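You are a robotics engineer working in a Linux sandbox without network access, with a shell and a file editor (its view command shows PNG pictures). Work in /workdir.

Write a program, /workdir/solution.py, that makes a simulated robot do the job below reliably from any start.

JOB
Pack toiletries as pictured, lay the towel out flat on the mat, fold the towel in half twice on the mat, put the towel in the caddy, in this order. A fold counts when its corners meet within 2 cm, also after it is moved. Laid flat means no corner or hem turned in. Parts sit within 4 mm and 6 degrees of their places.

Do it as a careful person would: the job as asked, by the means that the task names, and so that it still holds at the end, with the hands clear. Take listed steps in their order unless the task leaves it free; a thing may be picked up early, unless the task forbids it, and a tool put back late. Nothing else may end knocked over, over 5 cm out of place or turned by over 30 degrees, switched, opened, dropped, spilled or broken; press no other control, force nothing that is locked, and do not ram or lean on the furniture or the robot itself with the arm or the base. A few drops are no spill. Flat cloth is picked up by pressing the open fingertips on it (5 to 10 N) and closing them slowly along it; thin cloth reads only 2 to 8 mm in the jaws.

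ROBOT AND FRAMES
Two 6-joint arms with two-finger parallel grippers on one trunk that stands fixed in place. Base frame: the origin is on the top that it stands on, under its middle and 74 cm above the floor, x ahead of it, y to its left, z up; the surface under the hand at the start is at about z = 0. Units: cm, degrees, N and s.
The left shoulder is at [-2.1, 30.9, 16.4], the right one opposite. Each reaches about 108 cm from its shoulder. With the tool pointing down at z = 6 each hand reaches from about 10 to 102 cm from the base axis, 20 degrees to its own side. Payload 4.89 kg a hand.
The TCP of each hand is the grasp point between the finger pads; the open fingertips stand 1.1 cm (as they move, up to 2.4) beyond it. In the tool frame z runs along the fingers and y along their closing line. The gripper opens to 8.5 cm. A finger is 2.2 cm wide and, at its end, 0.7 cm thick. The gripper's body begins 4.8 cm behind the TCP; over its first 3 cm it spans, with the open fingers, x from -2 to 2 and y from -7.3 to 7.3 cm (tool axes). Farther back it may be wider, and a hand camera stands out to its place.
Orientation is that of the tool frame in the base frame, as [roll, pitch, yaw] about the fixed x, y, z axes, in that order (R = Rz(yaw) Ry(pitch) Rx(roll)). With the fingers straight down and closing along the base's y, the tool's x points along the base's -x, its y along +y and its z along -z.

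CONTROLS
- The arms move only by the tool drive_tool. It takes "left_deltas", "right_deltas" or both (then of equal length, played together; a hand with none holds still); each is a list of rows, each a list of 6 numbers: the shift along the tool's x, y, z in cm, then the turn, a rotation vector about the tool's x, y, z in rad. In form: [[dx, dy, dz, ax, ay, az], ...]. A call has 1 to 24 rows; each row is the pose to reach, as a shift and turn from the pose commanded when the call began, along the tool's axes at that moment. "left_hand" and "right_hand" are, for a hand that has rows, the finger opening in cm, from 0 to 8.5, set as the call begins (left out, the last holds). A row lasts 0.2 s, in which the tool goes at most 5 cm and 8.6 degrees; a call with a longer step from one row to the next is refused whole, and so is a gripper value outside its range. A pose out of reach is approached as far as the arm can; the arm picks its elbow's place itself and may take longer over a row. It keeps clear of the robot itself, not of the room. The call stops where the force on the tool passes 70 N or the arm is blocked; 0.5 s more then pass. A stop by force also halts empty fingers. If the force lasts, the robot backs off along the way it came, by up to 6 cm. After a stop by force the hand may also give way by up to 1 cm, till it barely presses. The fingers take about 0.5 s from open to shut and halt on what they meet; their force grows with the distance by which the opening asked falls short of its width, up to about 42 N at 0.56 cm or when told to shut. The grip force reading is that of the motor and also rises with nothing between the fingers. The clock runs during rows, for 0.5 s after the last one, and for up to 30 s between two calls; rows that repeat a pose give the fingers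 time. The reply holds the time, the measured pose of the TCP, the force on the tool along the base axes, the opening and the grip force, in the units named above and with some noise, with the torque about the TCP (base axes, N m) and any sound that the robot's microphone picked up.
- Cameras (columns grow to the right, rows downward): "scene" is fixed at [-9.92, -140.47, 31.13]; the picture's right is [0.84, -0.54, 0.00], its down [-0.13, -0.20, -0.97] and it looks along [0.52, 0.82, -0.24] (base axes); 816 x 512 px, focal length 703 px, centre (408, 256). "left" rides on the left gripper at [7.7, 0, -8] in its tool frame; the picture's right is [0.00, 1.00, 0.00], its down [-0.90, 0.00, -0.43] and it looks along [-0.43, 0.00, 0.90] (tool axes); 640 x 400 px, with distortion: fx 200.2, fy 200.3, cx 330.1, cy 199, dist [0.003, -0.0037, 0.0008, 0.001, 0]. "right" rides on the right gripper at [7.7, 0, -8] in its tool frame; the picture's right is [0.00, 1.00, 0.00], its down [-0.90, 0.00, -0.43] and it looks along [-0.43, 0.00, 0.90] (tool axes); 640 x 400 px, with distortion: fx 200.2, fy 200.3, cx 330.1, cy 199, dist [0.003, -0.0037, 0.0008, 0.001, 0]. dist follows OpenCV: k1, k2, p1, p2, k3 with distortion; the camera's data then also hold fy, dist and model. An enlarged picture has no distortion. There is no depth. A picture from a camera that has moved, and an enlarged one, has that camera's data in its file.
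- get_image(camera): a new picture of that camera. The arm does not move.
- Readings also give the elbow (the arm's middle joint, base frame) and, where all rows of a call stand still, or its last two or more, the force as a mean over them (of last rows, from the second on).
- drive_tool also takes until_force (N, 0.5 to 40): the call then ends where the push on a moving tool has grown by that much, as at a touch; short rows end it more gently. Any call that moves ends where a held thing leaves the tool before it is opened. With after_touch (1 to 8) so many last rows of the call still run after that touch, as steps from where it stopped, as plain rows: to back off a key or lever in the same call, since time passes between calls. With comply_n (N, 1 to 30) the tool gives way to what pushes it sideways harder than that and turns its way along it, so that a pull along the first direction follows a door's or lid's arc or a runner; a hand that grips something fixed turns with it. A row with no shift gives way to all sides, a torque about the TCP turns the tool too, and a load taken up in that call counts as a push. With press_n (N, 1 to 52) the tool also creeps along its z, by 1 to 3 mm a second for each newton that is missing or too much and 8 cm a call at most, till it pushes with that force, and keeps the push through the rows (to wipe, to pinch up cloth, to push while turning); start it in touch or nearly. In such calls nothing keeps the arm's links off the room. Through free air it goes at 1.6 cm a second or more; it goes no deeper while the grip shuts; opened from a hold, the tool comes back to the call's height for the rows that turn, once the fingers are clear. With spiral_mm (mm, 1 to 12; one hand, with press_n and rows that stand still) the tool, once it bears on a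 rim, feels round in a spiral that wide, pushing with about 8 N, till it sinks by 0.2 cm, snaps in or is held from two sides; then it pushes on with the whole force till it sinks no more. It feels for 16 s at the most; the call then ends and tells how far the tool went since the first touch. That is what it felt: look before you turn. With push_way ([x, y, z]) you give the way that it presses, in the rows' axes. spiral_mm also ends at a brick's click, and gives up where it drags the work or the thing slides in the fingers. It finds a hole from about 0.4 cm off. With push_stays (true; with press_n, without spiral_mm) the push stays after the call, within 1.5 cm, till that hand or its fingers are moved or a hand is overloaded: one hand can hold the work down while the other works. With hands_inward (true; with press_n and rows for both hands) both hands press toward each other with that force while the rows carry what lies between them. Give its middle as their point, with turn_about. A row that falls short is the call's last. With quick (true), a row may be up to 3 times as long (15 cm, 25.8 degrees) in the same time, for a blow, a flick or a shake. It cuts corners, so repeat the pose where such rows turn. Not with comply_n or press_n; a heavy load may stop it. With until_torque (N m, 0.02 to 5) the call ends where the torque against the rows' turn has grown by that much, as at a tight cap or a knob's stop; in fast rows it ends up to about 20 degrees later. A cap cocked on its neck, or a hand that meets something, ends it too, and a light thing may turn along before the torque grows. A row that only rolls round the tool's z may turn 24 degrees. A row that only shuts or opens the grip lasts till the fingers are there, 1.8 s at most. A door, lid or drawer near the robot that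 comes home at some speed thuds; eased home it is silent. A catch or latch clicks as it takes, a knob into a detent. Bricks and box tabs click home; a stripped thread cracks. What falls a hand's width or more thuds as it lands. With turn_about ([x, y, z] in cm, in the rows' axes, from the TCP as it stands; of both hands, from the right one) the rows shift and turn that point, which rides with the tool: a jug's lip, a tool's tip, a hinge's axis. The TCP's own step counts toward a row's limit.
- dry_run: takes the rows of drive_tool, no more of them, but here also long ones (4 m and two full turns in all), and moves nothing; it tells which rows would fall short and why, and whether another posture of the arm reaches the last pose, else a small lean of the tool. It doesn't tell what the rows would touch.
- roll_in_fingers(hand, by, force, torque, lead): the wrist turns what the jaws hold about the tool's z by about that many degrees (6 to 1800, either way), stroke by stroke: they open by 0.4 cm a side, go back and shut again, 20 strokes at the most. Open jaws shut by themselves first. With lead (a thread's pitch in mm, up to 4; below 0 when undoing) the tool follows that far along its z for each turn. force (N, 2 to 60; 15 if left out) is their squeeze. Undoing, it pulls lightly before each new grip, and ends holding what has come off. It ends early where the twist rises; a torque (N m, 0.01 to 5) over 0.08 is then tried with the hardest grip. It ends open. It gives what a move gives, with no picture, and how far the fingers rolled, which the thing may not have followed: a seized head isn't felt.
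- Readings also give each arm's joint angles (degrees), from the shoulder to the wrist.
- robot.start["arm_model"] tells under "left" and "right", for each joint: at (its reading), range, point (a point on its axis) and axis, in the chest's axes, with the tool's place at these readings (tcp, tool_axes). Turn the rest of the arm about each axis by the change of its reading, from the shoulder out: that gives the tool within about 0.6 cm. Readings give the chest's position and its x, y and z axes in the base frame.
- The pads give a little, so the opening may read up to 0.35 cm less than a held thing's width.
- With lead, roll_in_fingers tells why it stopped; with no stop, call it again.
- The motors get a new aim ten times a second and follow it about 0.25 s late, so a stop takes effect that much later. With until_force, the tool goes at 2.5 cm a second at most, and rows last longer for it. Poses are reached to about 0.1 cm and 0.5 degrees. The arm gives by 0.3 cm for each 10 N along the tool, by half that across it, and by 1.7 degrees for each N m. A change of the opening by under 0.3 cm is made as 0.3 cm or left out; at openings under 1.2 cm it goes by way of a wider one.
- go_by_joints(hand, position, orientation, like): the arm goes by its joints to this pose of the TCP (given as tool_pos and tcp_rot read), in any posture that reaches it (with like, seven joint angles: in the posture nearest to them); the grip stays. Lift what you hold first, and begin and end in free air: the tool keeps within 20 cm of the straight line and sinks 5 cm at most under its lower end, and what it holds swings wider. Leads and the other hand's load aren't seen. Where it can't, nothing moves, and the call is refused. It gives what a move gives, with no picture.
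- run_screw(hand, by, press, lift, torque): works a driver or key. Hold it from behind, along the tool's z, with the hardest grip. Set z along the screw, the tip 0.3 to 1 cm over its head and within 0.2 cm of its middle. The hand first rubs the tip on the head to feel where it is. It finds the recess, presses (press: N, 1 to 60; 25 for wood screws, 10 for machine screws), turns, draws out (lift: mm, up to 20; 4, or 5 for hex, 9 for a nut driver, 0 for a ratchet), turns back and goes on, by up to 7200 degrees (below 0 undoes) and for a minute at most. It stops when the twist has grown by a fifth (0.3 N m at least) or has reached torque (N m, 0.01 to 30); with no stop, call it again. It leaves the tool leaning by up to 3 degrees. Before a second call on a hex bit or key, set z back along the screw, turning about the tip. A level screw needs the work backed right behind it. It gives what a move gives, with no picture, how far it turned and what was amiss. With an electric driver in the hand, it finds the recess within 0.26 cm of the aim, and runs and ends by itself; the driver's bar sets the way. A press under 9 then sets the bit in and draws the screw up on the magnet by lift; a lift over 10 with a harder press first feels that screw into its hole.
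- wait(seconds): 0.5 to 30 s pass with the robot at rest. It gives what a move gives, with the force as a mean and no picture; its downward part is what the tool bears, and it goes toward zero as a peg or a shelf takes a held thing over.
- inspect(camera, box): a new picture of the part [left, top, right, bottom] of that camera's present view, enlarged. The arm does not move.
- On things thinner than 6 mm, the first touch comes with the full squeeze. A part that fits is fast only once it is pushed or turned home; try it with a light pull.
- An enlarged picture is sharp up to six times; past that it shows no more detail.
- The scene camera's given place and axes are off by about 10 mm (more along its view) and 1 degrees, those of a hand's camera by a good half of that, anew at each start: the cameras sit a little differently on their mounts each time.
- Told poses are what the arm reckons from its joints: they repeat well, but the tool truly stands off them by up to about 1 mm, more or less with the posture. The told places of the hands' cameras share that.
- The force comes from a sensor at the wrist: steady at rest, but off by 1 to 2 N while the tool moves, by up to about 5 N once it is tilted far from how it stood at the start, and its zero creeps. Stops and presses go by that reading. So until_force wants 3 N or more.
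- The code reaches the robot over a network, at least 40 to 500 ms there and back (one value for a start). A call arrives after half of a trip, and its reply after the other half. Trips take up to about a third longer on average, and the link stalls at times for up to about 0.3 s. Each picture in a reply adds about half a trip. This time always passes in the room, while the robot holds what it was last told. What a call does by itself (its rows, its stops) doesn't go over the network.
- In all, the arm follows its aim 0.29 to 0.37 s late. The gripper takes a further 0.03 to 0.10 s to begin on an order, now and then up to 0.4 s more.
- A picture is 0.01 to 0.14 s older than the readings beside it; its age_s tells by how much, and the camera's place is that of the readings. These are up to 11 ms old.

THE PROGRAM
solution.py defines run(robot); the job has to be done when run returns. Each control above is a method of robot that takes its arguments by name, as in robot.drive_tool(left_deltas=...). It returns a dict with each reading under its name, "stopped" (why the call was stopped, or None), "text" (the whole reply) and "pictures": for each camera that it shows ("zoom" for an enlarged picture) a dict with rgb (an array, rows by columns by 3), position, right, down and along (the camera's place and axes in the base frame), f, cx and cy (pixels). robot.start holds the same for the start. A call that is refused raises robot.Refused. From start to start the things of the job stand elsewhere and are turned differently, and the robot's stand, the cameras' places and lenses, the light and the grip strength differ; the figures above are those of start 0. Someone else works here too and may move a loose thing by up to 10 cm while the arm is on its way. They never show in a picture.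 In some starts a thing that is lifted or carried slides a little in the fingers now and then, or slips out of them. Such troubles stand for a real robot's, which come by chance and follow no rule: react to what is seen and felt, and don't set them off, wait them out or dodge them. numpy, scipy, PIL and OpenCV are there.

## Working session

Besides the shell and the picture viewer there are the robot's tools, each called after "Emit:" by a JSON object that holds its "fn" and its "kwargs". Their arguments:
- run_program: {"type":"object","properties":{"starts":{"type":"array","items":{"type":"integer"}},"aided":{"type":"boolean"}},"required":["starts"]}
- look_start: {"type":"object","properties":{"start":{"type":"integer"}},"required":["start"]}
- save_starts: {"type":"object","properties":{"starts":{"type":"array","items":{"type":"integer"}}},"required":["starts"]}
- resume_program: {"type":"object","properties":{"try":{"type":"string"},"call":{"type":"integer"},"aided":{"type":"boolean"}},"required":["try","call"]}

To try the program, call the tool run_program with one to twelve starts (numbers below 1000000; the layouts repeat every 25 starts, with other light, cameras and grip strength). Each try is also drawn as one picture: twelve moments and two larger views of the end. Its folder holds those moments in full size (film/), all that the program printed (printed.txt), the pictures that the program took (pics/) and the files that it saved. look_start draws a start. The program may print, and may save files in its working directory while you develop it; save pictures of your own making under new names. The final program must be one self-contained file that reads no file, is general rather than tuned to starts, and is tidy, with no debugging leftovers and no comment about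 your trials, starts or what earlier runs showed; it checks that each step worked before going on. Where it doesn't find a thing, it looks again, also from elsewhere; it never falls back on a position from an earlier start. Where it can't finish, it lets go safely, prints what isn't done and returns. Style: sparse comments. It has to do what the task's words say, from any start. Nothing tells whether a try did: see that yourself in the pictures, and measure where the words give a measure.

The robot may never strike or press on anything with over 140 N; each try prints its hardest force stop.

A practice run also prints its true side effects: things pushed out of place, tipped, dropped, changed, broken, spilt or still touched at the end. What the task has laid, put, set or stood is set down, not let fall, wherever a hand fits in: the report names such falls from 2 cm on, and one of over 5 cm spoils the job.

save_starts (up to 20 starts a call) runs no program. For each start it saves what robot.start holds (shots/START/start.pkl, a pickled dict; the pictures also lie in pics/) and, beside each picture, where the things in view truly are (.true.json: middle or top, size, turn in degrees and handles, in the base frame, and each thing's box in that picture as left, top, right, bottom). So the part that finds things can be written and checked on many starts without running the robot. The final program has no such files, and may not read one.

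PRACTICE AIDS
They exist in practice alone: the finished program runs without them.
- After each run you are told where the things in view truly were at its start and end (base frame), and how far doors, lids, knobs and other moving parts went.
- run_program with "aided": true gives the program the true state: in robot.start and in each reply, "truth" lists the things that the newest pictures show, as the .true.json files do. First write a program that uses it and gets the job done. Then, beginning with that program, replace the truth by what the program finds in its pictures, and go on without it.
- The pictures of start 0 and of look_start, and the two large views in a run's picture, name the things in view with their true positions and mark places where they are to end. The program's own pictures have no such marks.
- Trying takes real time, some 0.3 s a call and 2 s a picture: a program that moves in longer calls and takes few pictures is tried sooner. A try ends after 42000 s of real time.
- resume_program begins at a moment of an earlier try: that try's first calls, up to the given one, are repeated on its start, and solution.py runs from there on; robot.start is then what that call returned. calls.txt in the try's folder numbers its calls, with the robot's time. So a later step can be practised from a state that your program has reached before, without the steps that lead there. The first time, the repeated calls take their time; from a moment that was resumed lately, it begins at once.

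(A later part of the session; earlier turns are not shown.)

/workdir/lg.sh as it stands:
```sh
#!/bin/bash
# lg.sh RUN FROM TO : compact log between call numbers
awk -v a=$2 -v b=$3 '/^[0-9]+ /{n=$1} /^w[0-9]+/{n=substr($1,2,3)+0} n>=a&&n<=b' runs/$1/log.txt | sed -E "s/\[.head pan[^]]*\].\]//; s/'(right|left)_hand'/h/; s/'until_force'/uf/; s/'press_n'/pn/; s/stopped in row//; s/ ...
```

Emit:
{"fn": "run_program", "kwargs": {"starts": [313,316,317,318,320,321,322,323,324,305,314,309], "aided": true}}

```text
start 313: the program ran to its end; ended at 518 s after 225 calls; force stops 0; side effects: none; picture: runs/107_start313/film.png
truly, at the start (base frame, cm): caddy middle [34.4, -92.1, 1.6], turned -85.0 degrees; soap dish middle [31.5, -68.5, 1.3], turned -90.0 degrees; pink soap middle [40.0, -68.5, 1.6], turned -85.0 degrees; travel shampoo middle [46.0, -76.6, 5.1], turned 0.0 degrees; soap dish lid middle [48.3, -68.5, 1.5], turned -90.0 degrees; shampoo cap middle [35.0, -76.6, 1.3], turned 90.0 degrees; towel middle [31.7, -20.2, 0.4], its own corners [[19.1, 2.9, 0.6], [17.1, -41.0, 0.4], [44.6, -42.6, 0.4], [45.1, 0.7, 0.1]], 100% lying open; mat top [38.5, -33.0, 0.2], turned -90.0 degrees; caddy top [29.7, -92.5, 0.4], turned -85.0 degrees; mosquito trap middle [47.0, 4.6, 6.9], turned -89.0 degrees; white toiletry tray middle [40.0, -71.0, 0.6], turned -90.0 degrees; emergency lantern middle [47.3, 16.4, 7.5], turned -90.0 degrees; green lead middle [32.0, 13.8, 0.2]; yellow lead middle [22.5, 10.3, 0.2]; wifi router middle [48.1, 27.8, 7.3], turned -90.0 degrees; caddy leaflet middle [64.6, -82.0, 13.3], turned -90.0 degrees
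truly, at the end (base frame, cm): caddy middle [34.5, -92.3, 1.6], turned -85.0 degrees; soap dish middle [46.8, -87.5, 1.3], turned -85.0 degrees; pink soap middle [46.7, -87.5, 2.0], turned -85.0 degrees; travel shampoo middle [47.5, -97.0, 5.1], turned -85.0 degrees; soap dish lid middle [46.8, -87.5, 2.7], turned -85.0 degrees; shampoo cap middle [47.5, -97.0, 9.5], turned 94.0 degrees; towel middle [30.0, -93.5, 1.7], its own corners [[20.3, -86.8, 2.4], [19.9, -87.6, 0.7], [19.5, -87.7, 1.3], [19.2, -87.6, 1.8]], 26% lying open; mat top [38.5, -33.0, 0.2], turned -90.0 degrees; caddy top [29.8, -92.7, 0.4], turned -85.0 degrees; caddy leaflet middle [64.6, -82.0, 13.3], turned -90.0 degrees; charging chart middle [63.9, 39.0, 18.7], turned -90.0 degrees; battery pack middle [47.1, 61.2, 6.9], turned -90.0 degrees; wifi router middle [48.1, 27.8, 7.3], turned -90.0 degrees; green small plug middle [34.2, 28.5, 0.5], turned 0.0 degrees; green wide plug middle [29.8, 28.7, 0.5], turned 0.0 degrees; yellow small plug middle [24.7, 24.2, 0.6], turned 0.0 degrees

start 316: the program ran to its end; ended at 434 s after 214 calls; force stops 0; side effects: none; picture: runs/107_start316/film.png
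truly, at the start (base frame, cm): caddy middle [36.0, -41.6, 1.6], turned -90.0 degrees; soap dish middle [31.5, -18.5, 1.3], turned -90.0 degrees; pink soap middle [40.0, -18.5, 1.6], turned -85.0 degrees; travel shampoo middle [46.0, -26.6, 5.1], turned 0.0 degrees; soap dish lid middle [48.3, -18.5, 1.5], turned -90.0 degrees; shampoo cap middle [35.0, -26.6, 1.3], turned 90.0 degrees; towel middle [38.4, 29.2, 0.4], its own corners [[26.7, 53.2, 0.3], [22.6, 9.3, 0.4], [50.0, 5.8, 0.4], [53.2, 49.7, 0.9]], 100% lying open; mat top [38.5, 17.0, 0.2], turned -90.0 degrees; caddy top [31.3, -41.6, 0.4], turned -90.0 degrees; caddy leaflet middle [64.6, -32.0, 13.3], turned -90.0 degrees; white toiletry tray middle [40.0, -21.0, 0.6], turned -90.0 degrees
truly, at the end (base frame, cm): caddy middle [36.1, -41.6, 1.6], turned -90.0 degrees; soap dish middle [48.9, -37.9, 1.3], turned -90.0 degrees; pink soap middle [49.0, -37.9, 2.0], turned -90.0 degrees; travel shampoo middle [48.7, -47.4, 5.1], turned -90.0 degrees; soap dish lid middle [48.9, -37.9, 2.6], turned -90.0 degrees; shampoo cap middle [48.7, -47.4, 9.5], turned 90.0 degrees; towel middle [31.2, -42.5, 1.6], its own corners [[21.3, -35.3, 2.3], [21.7, -35.8, 0.7], [21.5, -35.6, 1.3], [20.6, -35.9, 1.7]], 27% lying open; mat top [38.5, 17.0, 0.2], turned -90.0 degrees; caddy top [31.4, -41.6, 0.4], turned -90.0 degrees; emergency lantern middle [47.3, 66.4, 7.5], turned -90.0 degrees; mosquito trap middle [47.0, 54.5, 6.8], turned -90.0 degrees; wifi router middle [48.1, 77.8, 7.3], turned -90.0 degrees; caddy leaflet middle [64.6, -32.0, 13.3], turned -90.0 degrees; green lead middle [32.0, 63.8, 0.2]; green small plug middle [34.2, 78.5, 0.5], turned 0.0 degrees; yellow lead middle [22.5, 60.3, 0.2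]

start 317: the program ran to its end; ended at 517 s after 222 calls; force stops 0; side effects: none; picture: runs/107_start317/film.png
truly, at the start (base frame, cm): caddy middle [34.6, -91.5, 1.6], turned -93.0 degrees; soap dish middle [31.5, -68.5, 1.3], turned -90.0 degrees; pink soap middle [40.0, -68.5, 1.6], turned -85.0 degrees; travel shampoo middle [46.0, -76.6, 5.1], turned 0.0 degrees; soap dish lid middle [48.3, -68.5, 1.5], turned -90.0 degrees; shampoo cap middle [35.0, -76.6, 1.3], turned 90.0 degrees; towel middle [33.9, -18.8, 0.4], its own corners [[19.5, 3.6, 0.7], [20.9, -40.5, 0.4], [48.5, -40.1, 0.4], [45.4, 1.9, 1.4]], 100% lying open; mat top [38.5, -33.0, 0.2], turned -90.0 degrees; caddy top [29.9, -91.3, 0.4], turned -93.0 degrees; mosquito trap middle [46.2, 6.6, 6.8], turned -98.0 degrees; emergency lantern middle [47.3, 16.4, 7.5], turned -90.0 degrees; white toiletry tray middle [40.0, -71.0, 0.6], turned -90.0 degrees; wifi router middle [48.1, 27.8, 7.3], turned -90.0 degrees; green lead middle [32.0, 13.8, 0.2]
truly, at the end (base frame, cm): caddy middle [34.7, -91.6, 1.6], turned -93.0 degrees; soap dish middle [47.7, -88.6, 1.3], turned -93.0 degrees; travel shampoo middle [47.0, -98.2, 5.1], turned -93.0 degrees; soap dish lid middle [47.7, -88.6, 2.6], turned -93.0 degrees; shampoo cap middle [47.0, -98.2, 9.5], turned 87.0 degrees; towel middle [29.6, -91.1, 1.6], its own corners [[19.8, -83.9, 2.7], [20.2, -83.9, 0.7], [19.7, -83.7, 1.3], [19.2, -84.8, 2.2]], 27% lying open; mat top [38.5, -33.0, 0.2], turned -90.0 degrees; caddy top [30.0, -91.4, 0.4], turned -93.0 degrees; charging chart middle [63.9, 39.0, 18.7], turned -90.0 degrees; caddy leaflet middle [64.6, -82.0, 13.3], turned -90.0 degrees; wifi router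 middle [48.1, 27.8, 7.3], turned -90.0 degrees; green small plug middle [34.2, 28.5, 0.5], turned 0.0 degrees; green wide plug middle [29.8, 28.7, 0.5], turned 0.0 degrees; yellow small plug middle [24.7, 24.2, 0.6], turned 0.0 degrees; emergency lantern middle [47.3, 16.4, 7.5], turned -90.0 degrees; yellow wide plug middle [20.3, 24.2, 0.5], turned 0.0 degrees

start 318: the program ran to its end; ended at 453 s after 220 calls; force stops 0; side effects: none; picture: runs/107_start318/film.png
truly, at the start (base frame, cm): caddy middle [35.4, -42.8, 1.6], turned -89.0 degrees; soap dish middle [31.5, -18.5, 1.3], turned -90.0 degrees; pink soap middle [40.0, -18.5, 1.6], turned -85.0 degrees; travel shampoo middle [46.0, -26.6, 5.1], turned 0.0 degrees; soap dish lid middle [48.3, -18.5, 1.5], turned -90.0 degrees; shampoo cap middle [35.0, -26.6, 1.3], turned 90.0 degrees; towel middle [40.7, 28.3, 0.4], its own corners [[27.9, 51.4, 0.3], [26.2, 7.4, 0.4], [53.8, 5.9, 0.4], [54.7, 49.0, 1.9]], 100% lying open; mat top [38.5, 17.0, 0.2], turned -90.0 degrees; caddy top [30.7, -42.9, 0.4], turned -89.0 degrees; caddy leaflet middle [64.4, -32.4, 13.3], turned -90.0 degrees; white toiletry tray middle [40.0, -21.0, 0.6], turned -90.0 degrees
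truly, at the end (base frame, cm): caddy middle [35.5, -42.9, 1.6], turned -89.0 degrees; soap dish middle [48.3, -38.8, 1.3], turned -89.0 degrees; pink soap middle [48.2, -38.8, 2.0], turned -89.0 degrees; travel shampoo middle [48.4, -48.4, 5.1], turned -89.0 degrees; soap dish lid middle [48.3, -38.8, 2.6], turned -89.0 degrees; shampoo cap middle [48.4, -48.4, 9.5], turned 91.0 degrees; towel middle [30.9, -43.5, 1.6], its own corners [[21.2, -36.7, 2.7], [21.0, -37.3, 0.7], [20.7, -37.3, 1.3], [20.0, -37.4, 1.8]], 27% lying open; mat top [38.5, 17.0, 0.2], turned -90.0 degrees; caddy top [30.8, -42.9, 0.4], turned -89.0 degrees; emergency lantern middle [47.3, 66.4, 7.5], turned -90.0 degrees; wifi router middle [48.1, 77.8, 7.3], turned -90.0 degrees; mosquito trap middle [47.0, 54.5, 6.8], turned -90.0 degrees; caddy leaflet middle [64.4, -32.4, 13.3], turned -90.0 degrees; green lead middle [32.0, 63.8, 0.2]; charging chart middle [63.9, 89.0, 18.7], turned -90.0 degrees; white toiletry tray middle [40.0, -21.0, 0.6], turned -90.0 degrees

start 320: the program ran to its end; ended at 441 s after 215 calls; force stops 0; side effects: none; picture: runs/107_start320/film.png
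truly, at the start (base frame, cm): caddy middle [26.9, -92.2, 1.6], turned -95.0 degrees; soap dish middle [31.5, -68.5, 1.3], turned -90.0 degrees; pink soap middle [40.0, -68.5, 1.6], turned -85.0 degrees; travel shampoo middle [46.0, -76.6, 5.1], turned 0.0 degrees; soap dish lid middle [48.3, -68.5, 1.5], turned -90.0 degrees; shampoo cap middle [35.0, -76.6, 1.3], turned 90.0 degrees; towel middle [32.4, -21.6, 0.4], its own corners [[18.9, 1.6, 0.6], [17.9, -42.5, 0.4], [45.4, -44.2, 0.4], [46.3, -0.2, 0.3]], 100% lying open; mat top [38.5, -33.0, 0.2], turned -90.0 degrees; caddy top [22.2, -91.8, 0.4], turned -95.0 degrees; mosquito trap middle [47.0, 4.5, 6.8], turned -90.0 degrees; emergency lantern middle [47.3, 16.4, 7.5], turned -90.0 degrees; green lead middle [32.0, 13.8, 0.2]; wifi router middle [48.1, 27.8, 7.3], turned -90.0 degrees; white toiletry tray middle [40.0, -71.0, 0.6], turned -90.0 degrees; green small plug middle [34.2, 28.5, 0.5], turned 0.0 degrees; green wide plug middle [29.8, 28.7, 0.5], turned 0.0 degrees
truly, at the end (base frame, cm): caddy middle [26.9, -92.4, 1.6], turned -95.0 degrees; soap dish middle [39.9, -89.8, 1.3], turned -96.0 degrees; travel shampoo middle [38.9, -99.3, 5.1], turned -95.0 degrees; soap dish lid middle [39.9, -89.8, 2.6], turned -96.0 degrees; shampoo cap middle [38.9, -99.3, 9.5], turned 84.0 degrees; towel middle [22.0, -92.1, 1.6], its own corners [[13.3, -84.0, 2.4], [13.6, -83.9, 0.7], [13.3, -83.4, 1.2], [12.5, -84.0, 1.8]], 27% lying open; mat top [38.5, -33.0, 0.2], turned -90.0 degrees; caddy top [22.2, -91.9, 0.4], turned -95.0 degrees; charging chart middle [63.9, 39.0, 18.7], turned -90.0 degrees; wifi router middle [48.1, 27.8, 7.3], turned -90.0 degrees; green small plug middle [34.2,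 28.5, 0.5], turned 0.0 degrees; green wide plug middle [29.8, 28.7, 0.5], turned 0.0 degrees; caddy leaflet middle [64.6, -82.0, 13.3], turned -90.0 degrees; emergency lantern middle [47.3, 16.4, 7.5], turned -90.0 degrees; white toiletry tray middle [40.0, -71.0, 0.6], turned -90.0 degrees

start 321: the program ran to its end; ended at 512 s after 214 calls; force stops 0; side effects: none; picture: runs/107_start321/film.png
truly, at the start (base frame, cm): caddy middle [31.5, -92.5, 1.6], turned -88.0 degrees; soap dish middle [28.0, -69.1, 1.3], turned -87.0 degrees; pink soap middle [36.5, -68.7, 1.6], turned -82.0 degrees; travel shampoo middle [42.9, -76.5, 5.1], turned 3.0 degrees; soap dish lid middle [44.8, -68.3, 1.5], turned -87.0 degrees; shampoo cap middle [31.9, -77.0, 1.3], turned 93.0 degrees; towel middle [33.7, -21.5, 0.4], its own corners [[20.0, 1.6, 0.7], [19.4, -42.5, 0.4], [46.9, -44.0, 0.4], [47.5, -0.2, 0.7]], 100% lying open; mat top [38.5, -33.0, 0.2], turned -90.0 degrees; caddy top [26.8, -92.7, 0.4], turned -88.0 degrees; mosquito trap middle [47.0, 4.5, 6.8], turned -90.0 degrees; emergency lantern middle [47.3, 16.4, 7.5], turned -90.0 degrees; green lead middle [32.0, 13.8, 0.2]; wifi router middle [48.1, 27.8, 7.3], turned -90.0 degrees; yellow lead middle [22.5, 10.3, 0.2]; white toiletry tray middle [36.7, -71.2, 0.6], turned -87.0 degrees; green small plug middle [34.2, 28.5, 0.5], turned 0.0 degrees
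truly, at the end (base frame, cm): caddy middle [31.5, -92.6, 1.6], turned -88.0 degrees; soap dish middle [44.2, -88.3, 1.3], turned -88.0 degrees; travel shampoo middle [44.4, -97.9, 5.1], turned -88.0 degrees; soap dish lid middle [44.2, -88.3, 2.6], turned -88.0 degrees; shampoo cap middle [44.4, -97.9, 9.5], turned 95.0 degrees; towel middle [26.8, -93.4, 1.6], its own corners [[17.4, -86.1, 2.7], [16.7, -87.4, 0.7], [16.3, -87.0, 1.2], [16.4, -86.9, 1.8]], 28% lying open; mat top [38.5, -33.0, 0.2], turned -90.0 degrees; caddy top [26.8, -92.8, 0.4], turned -88.0 degrees; charging chart middle [63.9, 39.0, 18.7], turned -90.0 degrees; caddy leaflet middle [64.5, -82.0, 13.3], turned -91.0 degrees; wifi router middle [48.1, 27.8, 7.3], turned -90.0 degrees; green small plug middle [34.2, 28.5, 0.5], turned 0.0 degrees; green wide plug middle [29.8, 28.7, 0.5], turned 0.0 degrees; yellow small plug middle [24.7, 24.2, 0.6], turned 0.0 degrees; emergency lantern middle [47.3, 16.4, 7.5], turned -90.0 degrees; yellow wide plug middle [20.3, 24.2, 0.5], turned 0.0 degrees

start 322: the program ran to its end; ended at 602 s after 258 calls; force stops 0; side effects: none; picture: runs/107_start322/film.png
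truly, at the start (base frame, cm): caddy middle [33.6, -51.5, 1.6], turned -89.0 degrees; soap dish middle [27.7, -28.7, 1.3], turned -88.0 degrees; pink soap middle [36.2, -28.4, 1.6], turned -83.0 degrees; travel shampoo middle [42.4, -36.4, 5.1], turned 2.0 degrees; soap dish lid middle [44.5, -28.2, 1.5], turned -88.0 degrees; shampoo cap middle [31.4, -36.7, 1.3], turned 92.0 degrees; towel middle [37.8, 19.6, 0.4], its own corners [[24.6, 42.9, 0.8], [23.2, -1.1, 0.4], [50.7, -3.1, 0.4], [50.7, 39.8, 1.3]], 100% lying open; mat top [38.5, 7.0, 0.2], turned -90.0 degrees; caddy top [28.9, -51.6, 0.4], turned -89.0 degrees; caddy leaflet middle [64.6, -42.0, 13.3], turned -90.0 degrees; white toiletry tray middle [36.3, -30.9, 0.6], turned -88.0 degrees
truly, at the end (base frame, cm): caddy middle [33.6, -51.6, 1.6], turned -89.0 degrees; soap dish middle [46.3, -47.5, 1.3], turned -89.0 degrees; pink soap middle [46.3, -47.5, 2.0], turned -89.0 degrees; travel shampoo middle [46.5, -57.0, 5.1], turned -89.0 degrees; soap dish lid middle [46.3, -47.5, 2.6], turned -89.0 degrees; shampoo cap middle [46.5, -57.0, 9.5], turned 93.0 degrees; towel middle [28.9, -52.4, 1.6], its own corners [[19.6, -44.7, 2.9], [19.1, -46.2, 0.7], [18.9, -46.0, 1.3], [18.6, -45.3, 2.0]], 28% lying open; mat top [38.5, 7.0, 0.2], turned -90.0 degrees; caddy top [28.9, -51.7, 0.4], turned -89.0 degrees; emergency lantern middle [47.3, 56.4, 7.5], turned -90.0 degrees; mosquito trap middle [46.9, 44.6, 6.8], turned -91.0 degrees; wifi router middle [48.1, 67.8, 7.3], turned -90.0 degrees; green lead middle [32.0, 53.8, 0.2]; caddy leaflet middle [64.6, -42.0, 13.3], turned -90.0 degrees; yellow lead middle [22.5, 50.3, 0.2]; charging chart middle [63.9, 79.0, 18.7], turned -90.0 degrees

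start 323: the program ran to its end; ended at 414 s after 211 calls; force stops 0; side effects: none; picture: runs/107_start323/film.png
truly, at the start (base frame, cm): caddy middle [36.0, -43.1, 1.6], turned -91.0 degrees; soap dish middle [31.5, -18.5, 1.3], turned -90.0 degrees; pink soap middle [40.0, -18.5, 1.6], turned -85.0 degrees; travel shampoo middle [46.0, -26.6, 5.1], turned 0.0 degrees; soap dish lid middle [48.3, -18.5, 1.5], turned -90.0 degrees; shampoo cap middle [35.0, -26.6, 1.3], turned 90.0 degrees; towel middle [33.5, 29.6, 0.4], its own corners [[16.9, 50.6, 0.4], [22.3, 6.8, 0.4], [49.8, 9.3, 0.4], [43.9, 52.7, 0.1]], 100% lying open; mat top [38.5, 17.0, 0.2], turned -90.0 degrees; caddy top [31.3, -43.0, 0.4], turned -91.0 degrees; caddy leaflet middle [64.6, -32.0, 13.3], turned -90.0 degrees; white toiletry tray middle [40.0, -21.0, 0.6], turned -90.0 degrees
truly, at the end (base frame, cm): caddy middle [36.0, -43.1, 1.6], turned -91.0 degrees; soap dish middle [48.7, -39.5, 1.3], turned -91.0 degrees; pink soap middle [48.7, -39.5, 2.0], turned -91.0 degrees; travel shampoo middle [48.6, -49.1, 5.1], turned -91.0 degrees; soap dish lid middle [48.7, -39.5, 2.6], turned -91.0 degrees; shampoo cap middle [48.6, -49.1, 9.5], turned 89.0 degrees; towel middle [31.4, -43.6, 1.6], its own corners [[21.5, -36.7, 2.4], [21.9, -37.1, 0.7], [21.0, -37.1, 1.2], [20.9, -37.0, 1.8]], 27% lying open; mat top [38.5, 17.0, 0.2], turned -90.0 degrees; caddy top [31.3, -43.0, 0.4], turned -91.0 degrees; emergency lantern middle [47.3, 66.4, 7.5], turned -90.0 degrees; wifi router middle [48.1, 77.8, 7.3], turned -90.0 degrees; mosquito trap middle [46.7, 53.8, 6.8], turned -85.0 degrees; green lead middle [32.0, 63.8, 0.2]; caddy leaflet middle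 [64.6, -32.0, 13.3], turned -90.0 degrees; green small plug middle [34.2, 78.5, 0.5], turned 0.0 degrees; green wide plug middle [29.8, 78.7, 0.5], turned 0.0 degrees

start 324: the program ran to its end; ended at 528 s after 238 calls; force stops 0; side effects: none; picture: runs/107_start324/film.png
truly, at the start (base frame, cm): caddy middle [34.4, -61.9, 1.6], turned -93.0 degrees; soap dish middle [29.7, -38.5, 1.3], turned -90.0 degrees; pink soap middle [38.2, -38.5, 1.6], turned -85.0 degrees; travel shampoo middle [44.3, -46.5, 5.1], turned 0.0 degrees; soap dish lid middle [46.5, -38.4, 1.5], turned -90.0 degrees; shampoo cap middle [33.3, -46.6, 1.3], turned 90.0 degrees; towel middle [37.8, 11.1, 0.5], its own corners [[23.9, 33.9, 0.9], [24.3, -10.3, 0.4], [51.9, -10.5, 0.4], [49.6, 30.0, 0.4]], 100% lying open; mat top [38.5, -3.0, 0.2], turned -90.0 degrees; caddy top [29.7, -61.7, 0.4], turned -93.0 degrees; white toiletry tray middle [38.2, -41.0, 0.6], turned -90.0 degrees
truly, at the end (base frame, cm): caddy middle [34.4, -62.0, 1.6], turned -94.0 degrees; soap dish middle [47.3, -59.0, 1.3], turned -94.0 degrees; pink soap middle [47.2, -59.0, 2.0], turned -94.0 degrees; travel shampoo middle [46.7, -68.5, 5.1], turned -94.0 degrees; soap dish lid middle [47.3, -59.0, 2.6], turned -94.0 degrees; shampoo cap middle [46.7, -68.5, 9.5], turned 87.0 degrees; towel middle [30.0, -62.2, 1.6], its own corners [[20.9, -54.4, 2.4], [20.7, -55.1, 0.7], [20.4, -54.8, 1.3], [19.6, -55.2, 1.7]], 27% lying open; mat top [38.5, -3.0, 0.2], turned -90.0 degrees; caddy top [29.7, -61.7, 0.4], turned -94.0 degrees; emergency lantern middle [47.3, 46.4, 7.5], turned -90.0 degrees; wifi router middle [48.1, 57.8, 7.3], turned -90.0 degrees; mosquito trap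 middle [46.8, 34.4, 6.8], turned -88.0 degrees; green lead middle [32.0, 43.8, 0.2]; light switch rocker middle [73.5, -85.0, 45.3], turned to 7.0 degrees (shut -7.0, open 7.0); caddy leaflet middle [64.6, -52.0, 13.3], turned -90.0 degrees; green small plug middle [34.2, 58.5, 0.5], turned 0.0 degrees
truly, parts that move: light switch rocker turns from -7 (shut) to 7 (open) degrees: 7 at the start, 7 to 7 on the way, 7 at the end

start 305: the program ran to its end; ended at 459 s after 225 calls; force stops 0; side effects: none; picture: runs/107_start305/film.png
truly, at the start (base frame, cm): caddy middle [36.5, -41.8, 1.6], turned -90.0 degrees; soap dish middle [31.5, -18.5, 1.3], turned -90.0 degrees; pink soap middle [40.0, -18.5, 1.6], turned -85.0 degrees; travel shampoo middle [46.0, -26.6, 5.1], turned 0.0 degrees; soap dish lid middle [48.3, -18.5, 1.5], turned -90.0 degrees; shampoo cap middle [35.0, -26.6, 1.3], turned 90.0 degrees; towel middle [32.9, 29.8, 0.4], its own corners [[20.5, 53.7, 0.5], [17.4, 9.7, 0.5], [44.8, 6.7, 0.4], [47.3, 49.9, 0.4]], 100% lying open; mat top [38.5, 17.0, 0.2], turned -90.0 degrees; caddy top [31.8, -41.8, 0.4], turned -90.0 degrees; caddy leaflet middle [64.7, -31.9, 13.3], turned -90.0 degrees; white toiletry tray middle [40.0, -21.0, 0.6], turned -90.0 degrees
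truly, at the end (base frame, cm): caddy middle [36.6, -41.8, 1.6], turned -90.0 degrees; soap dish middle [49.4, -38.0, 1.3], turned -90.0 degrees; pink soap middle [49.5, -38.1, 2.0], turned -90.0 degrees; travel shampoo middle [49.4, -47.6, 5.1], turned -90.0 degrees; soap dish lid middle [49.4, -38.0, 2.6], turned -90.0 degrees; shampoo cap middle [49.4, -47.6, 9.5], turned 90.0 degrees; towel middle [32.0, -41.8, 1.6], its own corners [[22.4, -34.7, 2.4], [22.2, -35.4, 0.7], [21.9, -34.7, 1.3], [21.5, -35.3, 1.8]], 28% lying open; mat top [38.5, 17.0, 0.2], turned -90.0 degrees; caddy top [31.9, -41.8, 0.4], turned -90.0 degrees; emergency lantern middle [47.3, 66.4, 7.5], turned -90.0 degrees; wifi router middle [48.1, 77.8, 7.3], turned -90.0 degrees; mosquito trap middle [47.0, 54.5, 6.8], turned -90.0 degrees; caddy leaflet middle [64.7, -31.9, 13.3], turned -90.0 degrees; green lead middle [32.0, 63.8, 0.2]; green small plug middle [34.2, 78.5, 0.5], turned 0.0 degrees; charging chart middle [63.8, 89.0, 18.7], turned -90.0 degrees

start 314: the program ran to its end; ended at 428 s after 215 calls; force stops 0; side effects: none; picture: runs/107_start314/film.png
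truly, at the start (base frame, cm): caddy middle [33.2, -91.1, 1.6], turned -89.0 degrees; soap dish middle [31.5, -68.5, 1.3], turned -90.0 degrees; pink soap middle [40.0, -68.5, 1.6], turned -85.0 degrees; travel shampoo middle [46.0, -76.6, 5.1], turned 0.0 degrees; soap dish lid middle [48.3, -68.5, 1.5], turned -90.0 degrees; shampoo cap middle [35.0, -76.6, 1.3], turned 90.0 degrees; towel middle [33.8, -19.8, 0.4], its own corners [[23.7, 5.0, 0.8], [16.6, -38.5, 0.3], [43.6, -44.0, 0.4], [50.4, -0.5, 0.3]], 100% lying open; mat top [38.5, -33.0, 0.2], turned -90.0 degrees; caddy top [28.5, -91.2, 0.4], turned -89.0 degrees; mosquito trap middle [47.0, 4.5, 6.8], turned -90.0 degrees; emergency lantern middle [47.3, 16.4, 7.5], turned -90.0 degrees; green lead middle [32.0, 13.8, 0.2]; wifi router middle [48.1, 27.8, 7.3], turned -90.0 degrees; white toiletry tray middle [40.0, -71.0, 0.6], turned -90.0 degrees; green small plug middle [34.2, 28.5, 0.5], turned 0.0 degrees
truly, at the end (base frame, cm): caddy middle [33.3, -91.1, 1.6], turned -89.0 degrees; soap dish middle [46.0, -87.0, 1.3], turned -89.0 degrees; travel shampoo middle [46.2, -96.6, 5.1], turned -89.0 degrees; soap dish lid middle [46.0, -87.0, 2.6], turned -89.0 degrees; shampoo cap middle [46.2, -96.6, 9.5], turned 91.0 degrees; towel middle [28.9, -91.9, 1.6], its own corners [[19.1, -85.5, 2.4], [19.2, -85.5, 0.7], [18.7, -85.5, 1.2], [18.3, -85.6, 1.8]], 26% lying open; mat top [38.5, -33.0, 0.2], turned -90.0 degrees; caddy top [28.6, -91.2, 0.4], turned -89.0 degrees; charging chart middle [63.9, 39.0, 18.7], turned -90.0 degrees; caddy leaflet middle [64.9, -82.5, 13.3], turned -90.0 degrees; wifi router middle [48.1, 27.8, 7.3], turned -90.0 degrees; green small plug middle [34.2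, 28.5, 0.5], turned 0.0 degrees; green wide plug middle [29.8, 28.7, 0.5], turned 0.0 degrees; emergency lantern middle [47.3, 16.4, 7.5], turned -90.0 degrees; yellow wide plug middle [20.3, 24.2, 0.5], turned 0.0 degrees; white toiletry tray middle [40.0, -71.0, 0.6], turned -90.0 degrees

start 309: the program ran to its end; ended at 488 s after 226 calls; force stops 0; side effects: none; picture: runs/107_start309/film.png
truly, at the start (base frame, cm): caddy middle [33.4, -92.8, 1.6], turned -93.0 degrees; soap dish middle [28.5, -68.5, 1.3], turned -91.0 degrees; pink soap middle [37.0, -68.7, 1.6], turned -86.0 degrees; travel shampoo middle [42.8, -76.9, 5.1], turned -1.0 degrees; soap dish lid middle [45.3, -68.9, 1.5], turned -91.0 degrees; shampoo cap middle [31.8, -76.7, 1.3], turned 89.0 degrees; towel middle [42.1, -21.4, 0.4], its own corners [[27.9, 1.2, 0.3], [28.6, -43.0, 0.4], [56.2, -43.2, 0.4], [54.9, 0.8, 0.8]], 100% lying open; mat top [38.5, -33.0, 0.2], turned -90.0 degrees; caddy top [28.7, -92.5, 0.4], turned -93.0 degrees; mosquito trap middle [46.7, 4.7, 6.8], turned -93.0 degrees; emergency lantern middle [47.3, 16.4, 7.5], turned -90.0 degrees; green lead middle [32.0, 13.8, 0.2]; white toiletry tray middle [37.0, -71.2, 0.6], turned -91.0 degrees; wifi router middle [48.1, 27.8, 7.3], turned -90.0 degrees; yellow lead middle [22.5, 10.3, 0.2]
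truly, at the end (base frame, cm): caddy middle [33.4, -92.9, 1.6], turned -94.0 degrees; soap dish middle [46.3, -89.8, 1.3], turned -94.0 degrees; travel shampoo middle [45.7, -99.4, 5.1], turned -94.0 degrees; soap dish lid middle [46.3, -89.8, 2.6], turned -94.0 degrees; shampoo cap middle [45.7, -99.4, 9.5], turned 85.0 degrees; towel middle [28.8, -93.2, 1.6], its own corners [[19.2, -85.7, 2.2], [19.7, -86.0, 0.7], [19.2, -85.8, 1.3], [18.7, -86.1, 1.7]], 27% lying open; mat top [38.5, -33.0, 0.2], turned -90.0 degrees; caddy top [28.7, -92.6, 0.4], turned -94.0 degrees; charging chart middle [63.9, 39.0, 18.7], turned -90.0 degrees; wifi router middle [48.1, 27.8, 7.3], turned -90.0 degrees; caddy leaflet middle [64.3, -81.9, 13.3], turned -90.0 degrees; green small plug middle [34.2, 28.5, 0.5], turned 0.0 degrees; green wide plug middle [29.8, 28.7, 0.5], turned 0.0 degrees; yellow small plug middle [24.7, 24.2, 0.6], turned 0.0 degrees; emergency lantern middle [47.3, 16.4, 7.5], turned -90.0 degrees; yellow wide plug middle [20.3, 24.2, 0.5], turned 0.0 degrees
```

```bash
cd /workdir && python3 s2.py 107 | tee -a tmp/history.txt
```

```text
305: f f p0.44 p0.84 @157 once (-0.4 -1.1)(-0.7 -0.4) p1.08 @176 twice (-0.5 0.4)(-0.7 -0.4)(-0.1 -0.6) =1.1 t3.4 @218 END (-0.7 0.2)(-0.7 -0.3)(-0.1 -0.7) =1.1 t3.7 c1(-14.4 6.4)
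309: f f f f p0.4 p0.4 @173 once (-0.3 -1.0)(-0.1 -0.4) p1.0 @192 twice (-0.4 0.3)(-0.1 -0.4)(0.2 -0.8) =1.3 t3.3 @219 END (-0.3 -0.5)(-0.2 -0.5)(0.1 -1.0) =1.0 t4.0 c1(-13.7 6.9)
313: STOP@76 SB@76:carry f f p0.43 p0.48 @171 once (-0.4 -1.3)(0.2 -0.8) p0.92 @190 twice (-1.1 0.4)(0.1 -0.7)(-0.4 -1.0) =1.6 t3.5 @218 END (-0.8 0.4)(0.1 -0.4)(-0.0 -0.7) =1.4 t4.1 c1(-14.6 4.7)
314: f STOP@134 STOP@134 f p0.45 p0.45 @161 once (-0.8 -1.5)(-0.1 -0.8) p1.0 @180 twice (0.0 0.5)(0.0 -0.8)(-0.1 -1.0) =1.5 t3.2 @208 END (-0.0 -0.1)(-0.0 -0.5)(0.1 -0.9) =0.9 t4.1 c1(-14.1 5.6)
316: f f p0.48 p0.65 @153 once (-0.3 -0.9)(-0.1 -0.2) p1.16 @172 twice (-0.4 0.1)(-0.2 -0.2)(0.1 -0.9) =1.1 t3.4 @207 END (-0.5 -0.4)(-0.2 -0.2)(0.1 -1.0) =1.0 t3.7 c1(-14.4 5.8)
317: f f p0.44 p0.4 @161 once (-0.1 -0.9)(-0.3 -0.4) p0.96 @180 twice (-0.2 0.4)(-0.2 -0.4)(0.8 -0.6) =1.4 t3.5 @215 END (-0.0 -0.5)(-0.1 -0.5)(0.9 -1.1) =1.4 t3.9 c1(-14.4 7.7)
318: f f p0.4 p0.47 @159 once (0.1 -1.4)(0.2 -0.5) p0.97 @178 twice (-0.6 0.4)(0.2 -0.5)(0.2 -1.1) =1.7 t3.9 @213 END (-0.6 0.2)(-0.0 -0.3)(0.2 -1.0) =1.4 t3.9 c1(-14.4 5.7)
320: f f p0.4 p0.44 @162 once (-0.9 -1.2)(-0.7 -0.6) p0.92 @181 twice (0.4 0.1)(-0.8 -0.6)(0.2 -0.8) =1.4 t3.4 @208 END (0.1 -0.3)(-0.5 -0.3)(0.1 -1.1) =1.1 t4.0 c1(-13.3 8.5)
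321: f f p0.41 p0.43 @163 once (-0.5 -1.0)(-0.2 -0.4) p0.99 @180 twice (-1.1 0.4)(-0.3 -0.4)(-0.6 -0.6) =1.2 t3.4 @207 END (-1.3 0.7)(-0.4 -0.4)(-0.5 -0.3) =1.5 t3.7 c1(-14.8 5.2)
322: STOP@84 SB@84:carry SB@98:pack SB@112:pack f f p0.61 p0.64 @204 once (-0.2 -1.1)(0.0 -0.5) p0.93 @223 twice (-1.0 0.6)(0.0 -0.5)(-0.8 -0.8) =1.5 t3.5 @251 END (-1.5 0.5)(-0.2 -0.2)(-0.9 -0.5) =1.6 t4.0 c1(-14.5 5.4)
323: f f p0.4 p0.4 @158 once (-0.5 -1.5)(-0.1 -0.9) p0.79 @177 twice (-0.4 -0.1)(-0.1 -1.0)(-0.3 -1.1) =1.1 t3.1 @204 END (-0.5 -0.4)(-0.1 -0.9)(-0.2 -1.0) =1.0 t4.0 c1(-14.1 6.0)
324: SB@22:pack SB@67:pick f f f p0.44 p0.59 @185 once (-0.2 -1.2)(-0.3 -0.5) p1.16 @204 twice (-0.7 0.6)(-0.3 -0.5)(0.2 -1.0) =1.8 t3.8 @231 END (-0.8 0.2)(-0.3 -0.4)(0.1 -1.2) =1.7 t4.2 c1(-13.6 6.9)
```

```bash
cd /workdir; ./lg.sh 107_start314 133 136 230 | grep -v "^w"; echo; ./lg.sh 107_start324 12 22 130 | grep "#\|= soap dish \["; echo;  ./lg.sh 107_start324 64 67 130| grep "#\|="; echo; grep "sides\|jog" runs/107_start309/log.txt runs/107_start324/log.txt runs/106_start311/log.txt | cut -c10-120; grep -h "leant\|touched\|thud" runs/10[67]*/log.txt | sed -E 's/ t=.* g=/ /' | cut -c1-200
```

```text
133 draw l t=254.3 p=[41.67,-25.28,1.97] r=[180.0,0.2,90.0] F=[-1.8,1.5,5.6] o=7.6 g=2.3 {pn: 5} 
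133 draw r t=254.3 p=[41.6,-51.72,1.77] r=[176.1,-1.1,-89.7] F=[-0.8,1.0,7.0] o=7.67 g=2.3 {pn: 5} 
 = towel [[28.1,-9.5,0.5],[27.2,-53.1,0.4],[54.2,-55.0,0.4],[55.2,-10.9,0.4]] 1.3 1.0
134 lift l t=255.3 p=[41.64,-25.27,6.65] r=[179.9,0.2,90.1] F=[-0.8,-0.7,-0.4] o=7.53 g=0.1 STOP row 3 (right hand): the held thing left the tool; the commanded pose is now the measured one 
134 lift r t=255.3 p=[41.6,-51.71,6.63] r=[176.3,-1.2,-89.7] F=[1.3,-0.4,-0.1] o=7.53 g=0.1 STOP row 3 (right hand): the held thing left the tool; the commanded pose is now the measured one 
 = towel [[28.0,-9.5,0.5],[27.0,-53.1,0.4],[54.2,-55.0,0.4],[55.2,-10.9,0.4]] 1.2 1.0
135 park l t=260.8 p=[36.01,44.98,32.04] r=[-180.0] F=[-0.1,-0.4,-0.5] o=7.53 g=0.0 
136 park l t=261.9 p=[36.02,44.97,32.08] r=[179.9] F=[-0.6,-0.9,-0.4] o=7.53 g=0.0 

 # upright soap dish [ 29.78 -38.54 0.34 90.02] 0.18
 # hollow soap dish 6.50
 # hollow soap dish 6.50
 # resettle soap dish [ 29.78 -38.54 1.17 -89.98] [8.6 5.8 1.65] 0 [ 35.02 -59.01 1.22 -93.72]
 = soap dish [35.0,-59.0,5.5] -94.0 0
 = soap dish [35.0,-59.0,1.3] -94.0 0
 # SETBACK pack:raise Setback

64 look_down_on r t=134.1 p=[39.58,-37.22,14.54] r=[89.9] F=[0.0,0.2,-0.3] o=5.0 g=0.0 
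 # upright dish lid [ 46.61 -38.47 0.39 90.09] 0.81
 # other [ 46.64 -38.47 0.37 90.08] 1.11 0.80
 # hollow dish lid 0.79
 # hollow dish lid 0.79
66 pick r t=136.8 p=[46.65,-38.43,14.49] r=[90.4] F=[-0.3,-0.1,-0.3] o=7.51 g=0.0 {h: 7.5} 
67 pick r t=141.4 p=[46.61,-38.43,5.61] r=[89.9] F=[-0.4,0.1,0.9] o=7.51 g=0.1 {uf: 8} 
 = soap dish lid [37.0,-38.5,1.5] -93.0 0

start309/log.txt:  # sides [27.33 27.7 ] [43.96 43.28] [ 3.45 11.72  0.    1.17]
start309/log.txt:  # sides [26.81 25.99] [42.99 42.89] [2.26 2.65 0.   2.04]
start309/log.txt:  # sides [26.71 26.21] [42.72 43.25] [2.74 0.6  0.   0.57]
start309/log.txt:  # sides [27.12 26.75] [42.73 43.17] [2.91 0.5  0.   0.85]
start309/log.txt:  # jog 0.00
start309/log.txt:  # sides [13.78 13.68] [43.72 44.02] [-2.33  0.57  0.    0.37]
start309/log.txt:  # jog 0.00
start309/log.txt:  # sides [13.63 13.18] [21.49 20.68] [-2.52 -8.06  0.    2.86]
start324/log.txt:  # sides [26.51 27.53] [44.2  41.15] [-1.15 13.93  0.    1.36]
start324/log.txt:  # sides [26.23 27.47] [43.67 43.34] [2.62 1.28 0.   0.64]
start324/log.txt:  # sides [26.57 27.41] [43.69 43.82] [2.66 1.26 0.   0.5 ]
start324/log.txt:  # jog 0.00
start324/log.txt:  # sides [13.41 13.74] [44.53 43.74] [-2.26  0.76  0.    0.45]
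start324/log.txt:  # jog 0.00
start324/log.txt:  # sides [13.95 12.82] [21.6  20.96] [-2.57 -7.91  0.    2.77]
start311/log.txt:  # sides [26.95 27.73] [43.9  43.41] [ 0.72 13.3   0.   -6.85]
start311/log.txt:  # sides [26.84 26.5 ] [43.09 43.24] [1.94 2.23 0.   2.4 ]
start311/log.txt:  # sides [27.23 26.68] [42.7  43.21] [2.69 0.58 0.   0.87]
start311/log.txt:  # jog 0.00
start311/log.txt:  # sides [13.86 13.78] [44.19 44.3 ] [-2.59  0.28  0.    1.01]
start311/log.txt:  # jog 0.00
start311/log.txt:  # sides [13.83 13.55] [21.5 20.5] [-3.01 -8.55  0.    3.67]
205 <genexpr> r 0.2 {'right_hand': 6.0} STOP row 4 (right hand): the force on the tool passed its limit at 70 N (the readings are from after the stop); the commanded pose is now the me ['the right wri
206 rise r 0.0  STOP row 5 (right hand): the arm was blocked; the commanded pose is now the measured one ['the right wrist leant on something, up to 45 N']
```

```bash
cd /workdir && cat build.sh && wc -l src/*.py && cat src/a_core.py
```

```text
#!/bin/bash
# build.sh [extra.py]: dev build;  build.sh final: without notes and harness
cd /workdir
if [ "$1" = final ]; then cat src/[a-e]_*.py | grep -v '^ *note(' > solution.py; else cat src/[a-e]_*.py src/z_dev.py $1 > solution.py; fi
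python3 -m py_compile solution.py; python3 -m pyflakes solution.py 2>/dev/null
  247 src/a_core.py
  242 src/b_vision.py
  373 src/c_pack.py
  465 src/d_towel.py
   27 src/e_run.py
   59 src/z_dev.py
 1413 total
"""Packs the toiletries, lays the towel on the mat, folds it twice and puts it in the caddy.

Lengths are in cm and angles in degrees. A pose is a 4 x 4 matrix in the base frame.
"""
from dataclasses import dataclass

import cv2
import numpy as np
from numpy.linalg import inv, norm
from scipy.ndimage import gaussian_filter1d, map_coordinates
from scipy.spatial import ConvexHull
from scipy.spatial.transform import Rotation


class Unfinished(Exception):
    """A step of the job can't be brought to its end."""


class Setback(Exception):
    """One attempt at a step went wrong; the step may be tried again."""


def expect(condition):
    if not condition:
        raise Setback


# ---------------------------------------------------------------- geometry

DOWN = np.diag([-1.0, 1.0, -1.0, 1.0])
CAMERA_OFFSET = 7.7


def frame(x=0.0, y=0.0, z=0.0, yaw=0.0, pitch=0.0, roll=0.0):
    pose = np.eye(4)
    pose[:3, :3] = Rotation.from_euler("xyz", [roll, pitch, yaw], degrees=True).as_matrix()
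    pose[:3, 3] = x, y, z
    return pose


def tool(x, y, z, yaw=0.0):
    """Fingers down; at yaw 0 they close along y and the camera is on the robot's side."""
    return frame(x, y, z, yaw) @ DOWN


def spot(pose):
    return pose[:3, 3].copy()


def bearing(vector):
    return np.degrees(np.arctan2(vector[1], vector[0]))


def heading(pose):
    return wrap(bearing(pose[:, 1]) - 90)


def wrap(angle, period=360):
    return (angle + period / 2) % period - period / 2


def unit(vector):
    return np.asarray(vector) / (norm(vector, axis=-1, keepdims=True) + 1e-12)


def shifted(pose, x=0.0, y=0.0, z=0.0):
    return frame(x, y, z) @ pose


def at_height(pose, z):
    return shifted(pose, z=z - pose[2, 3])


def turned(pose, turn):
    """The pose turned in its place by a rotation vector in base axes."""
    pose = pose.copy()
    pose[:3, :3] = Rotation.from_rotvec(turn, degrees=True).as_matrix() @ pose[:3, :3]
    return pose


def offset(values):
    return turned(frame(*values[:3]), values[3:6])


def turn_between(a, b):
    return Rotation.from_matrix(b[:3, :3] @ a[:3, :3].T).as_rotvec(degrees=True)


def nearest_turn(pose, yaw):
    """Of a pose and its half turn, the one that heads nearer to this yaw."""
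    return pose if abs(wrap(heading(pose) - yaw)) <= 90 else pose @ frame(yaw=180)


def tilt(pose):
    return np.degrees(np.arccos(np.clip(pose[2, 2], -1, 1)))


def apart(a, b):
    return norm(spot(a) - spot(b))


def apply(pose, points):
    return np.asarray(points) @ pose[:3, :3].T + pose[:3, 3]


def line(a, b, step=4.0):
    shift, turn = spot(b) - spot(a), turn_between(a, b)
    rows = int(max(norm(shift) / step, norm(turn) / 7.5)) + 1
    return [turned(shifted(a, *shift * k), turn * k) for k in np.arange(1, rows + 1) / rows]


def block(length, width, bottom, top, corner=0.0, edge=0.0):
    """Points that span a box with rounded upright corners and rounded level edges."""
    points = []
    for lean in np.radians([0, 30, 60, 90] if edge else [0]):
        radius, inset = corner - edge * (1 - np.cos(lean)), edge * (1 - np.sin(lean))
        for angle in np.radians(np.arange(0, 91, 15) if corner else [0]):
            x = length / 2 - corner + radius * np.cos(angle)
            y = width / 2 - corner + radius * np.sin(angle)
            points += [(i * x, j * y, z) for i in (-1, 1) for j in (-1, 1)
                       for z in (bottom + inset, top - inset)]
    return np.array(points)


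def tip_reach(opening):
    """How far the fingertips stand beyond the TCP."""
    return 2.4 - 0.018 * opening ** 2


def hand_shape(opening):
    """Convex pieces of the gripper in the tool frame."""
    tip, inner = tip_reach(opening), opening / 2
    pad = [(x, y, z) for x in (-1.1, 1.1)
           for y, z in ((inner, tip), (inner + 0.7, tip), (inner, tip - 3.8), (inner + 2, tip - 3.8))]
    link = [(x, y, z) for x in (-1.9, 1.9)
            for y, z in ((inner + 0.3, tip - 3.8), (inner + 3, tip - 4.5), (inner + 3, -7.5), (0, -7))]
    palm = block(7.5, 7.5, -15, -6.5, 3.7)
    return [np.array(piece) * (1, side, 1) for piece in (pad, link) for side in (-1, 1)] + [
        np.vstack([palm, block(4, 6, -5, -4.8)])]


# ---------------------------------------------------------------- motion

class Rig:
    """The robot, its two arms and their latest readings."""

    def __init__(self, robot):
        self.robot = robot
        self.readings = dict(robot.start)
        self.left, self.right = Arm(self, "left", 1), Arm(self, "right", -1)
        self.clicks = 0

    def drive(self, paths, opening=None, **options):
        """Plays each arm's list of poses, all together; tells whether they ran to their end."""
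        rows = max(map(len, paths.values()))
        paths = {arm: [arm.pose] + path + path[-1:] * (rows - len(path)) for arm, path in paths.items()}
        for first in range(0, rows, 24):
            call = dict(options)
            for arm, path in paths.items():
                steps = inv(path[first]) @ np.array(path[first + 1:first + 25])
                turns = Rotation.from_matrix(steps[:, :3, :3]).as_rotvec()
                call[f"{arm.name}_deltas"] = np.hstack([steps[:, :3, 3], turns]).round(5).tolist()
                if opening is not None and first == 0:
                    call[f"{arm.name}_hand"] = float(opening)
            self.readings = self.robot.drive_tool(**call)
            self.clicks += "snap" in str(self.readings.get("heard"))
            if self.readings["stopped"] or "out of reach" in self.readings["text"]:
                return False
        return True


class Arm:
    NEAREST = 26.0

    def __init__(self, rig, name, side):
        self.rig, self.name, self.side = rig, name, side
        self.foot = np.array([6.0, 42.0 * side])
        self.mount, self.cast = np.eye(4), None

    def reading(self, key):
        return self.rig.readings[f"{self.name}_{key}"]

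    @property
    def pose(self):
        return frame(*self.reading("tool_pos"), *self.reading("tcp_rot")[::-1])

    @property
    def opening(self):
        return self.reading("opening")

    def path(self, *poses, step=4.0):
        ends = [self.pose, *poses]
        return [pose for a, b in zip(ends, poses) for pose in line(a, b, step)]

    def move(self, *poses, step=4.0, **options):
        return self.rig.drive({self: self.path(*poses, poses[-1], step=step)}, **options)

    def stay(self, rows=1, **options):
        return self.rig.drive({self: [self.pose] * rows}, **options)

    def rise(self, by, **options):
        """Backs off upward. After a press the aim lies deeper than the hand, so this comes first."""
        return self.move(shifted(self.pose, z=by), **options)

    def route(self, goal, height):
        """A path up to a free height, around the arm's own foot and down to the goal."""
        start = self.pose
        ends = [at_height(pose, max(height, pose[2, 3])) for pose in (start, goal)]
        keep = min(29, *(norm(pose[:2, 3] - self.foot) for pose in ends))
        middle = []
        for pose in line(*ends, 3.8):
            outward = pose[:2, 3] - self.foot
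            middle.append(shifted(pose, *unit(outward) * max(0, keep - norm(outward))))
        return self.path(ends[0], *middle, goal, step=4.6) + [goal]

    def travel(self, goal, height=14.5, **options):
        for level in (height, height + 6):
            if self.rig.drive({self: self.route(goal, level)}, **options):
                return
            if "force" in str(self.rig.readings["stopped"]):
                break
        raise Unfinished(f"the {self.name} arm was stopped on its way")

    def is_holding(self):
        return self.opening > 0.25 and self.reading("grip_force") > 8

    def put_down(self):
        self.move(at_height(self.pose, 0), step=0.4, until_force=4)
        self.stay(opening=min(8.5, self.opening + 1.6))

    def within_reach(self, pose):
        """Close to its own foot the arm gets down only with the wrist leaning outward."""
        outward = pose[:2, 3] - self.foot
        lean = np.clip(3 * (self.NEAREST - norm(outward)), 0, 30)
        return turned(pose, lean * unit([-outward[1], outward[0], 0]))

    def look(self, at=None):
        """A picture of the hand's camera: its whole view, or the part around a point."""
        box = [0, 0, 640, 400]
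        if at is not None:
            x, y, z = apply(inv(self.pose @ frame(CAMERA_OFFSET, 0, -8, pitch=-25.6)), at)
            left = int(np.clip(110 + 200 * y / z, 0, 200))
            top = int(np.clip(62 - 200 * x / z, 0, 125))
            box = [left, top, left + 440, top + 275]
        return View(self, self.rig.robot.inspect(camera=self.name, box=box)["pictures"]["zoom"])
```

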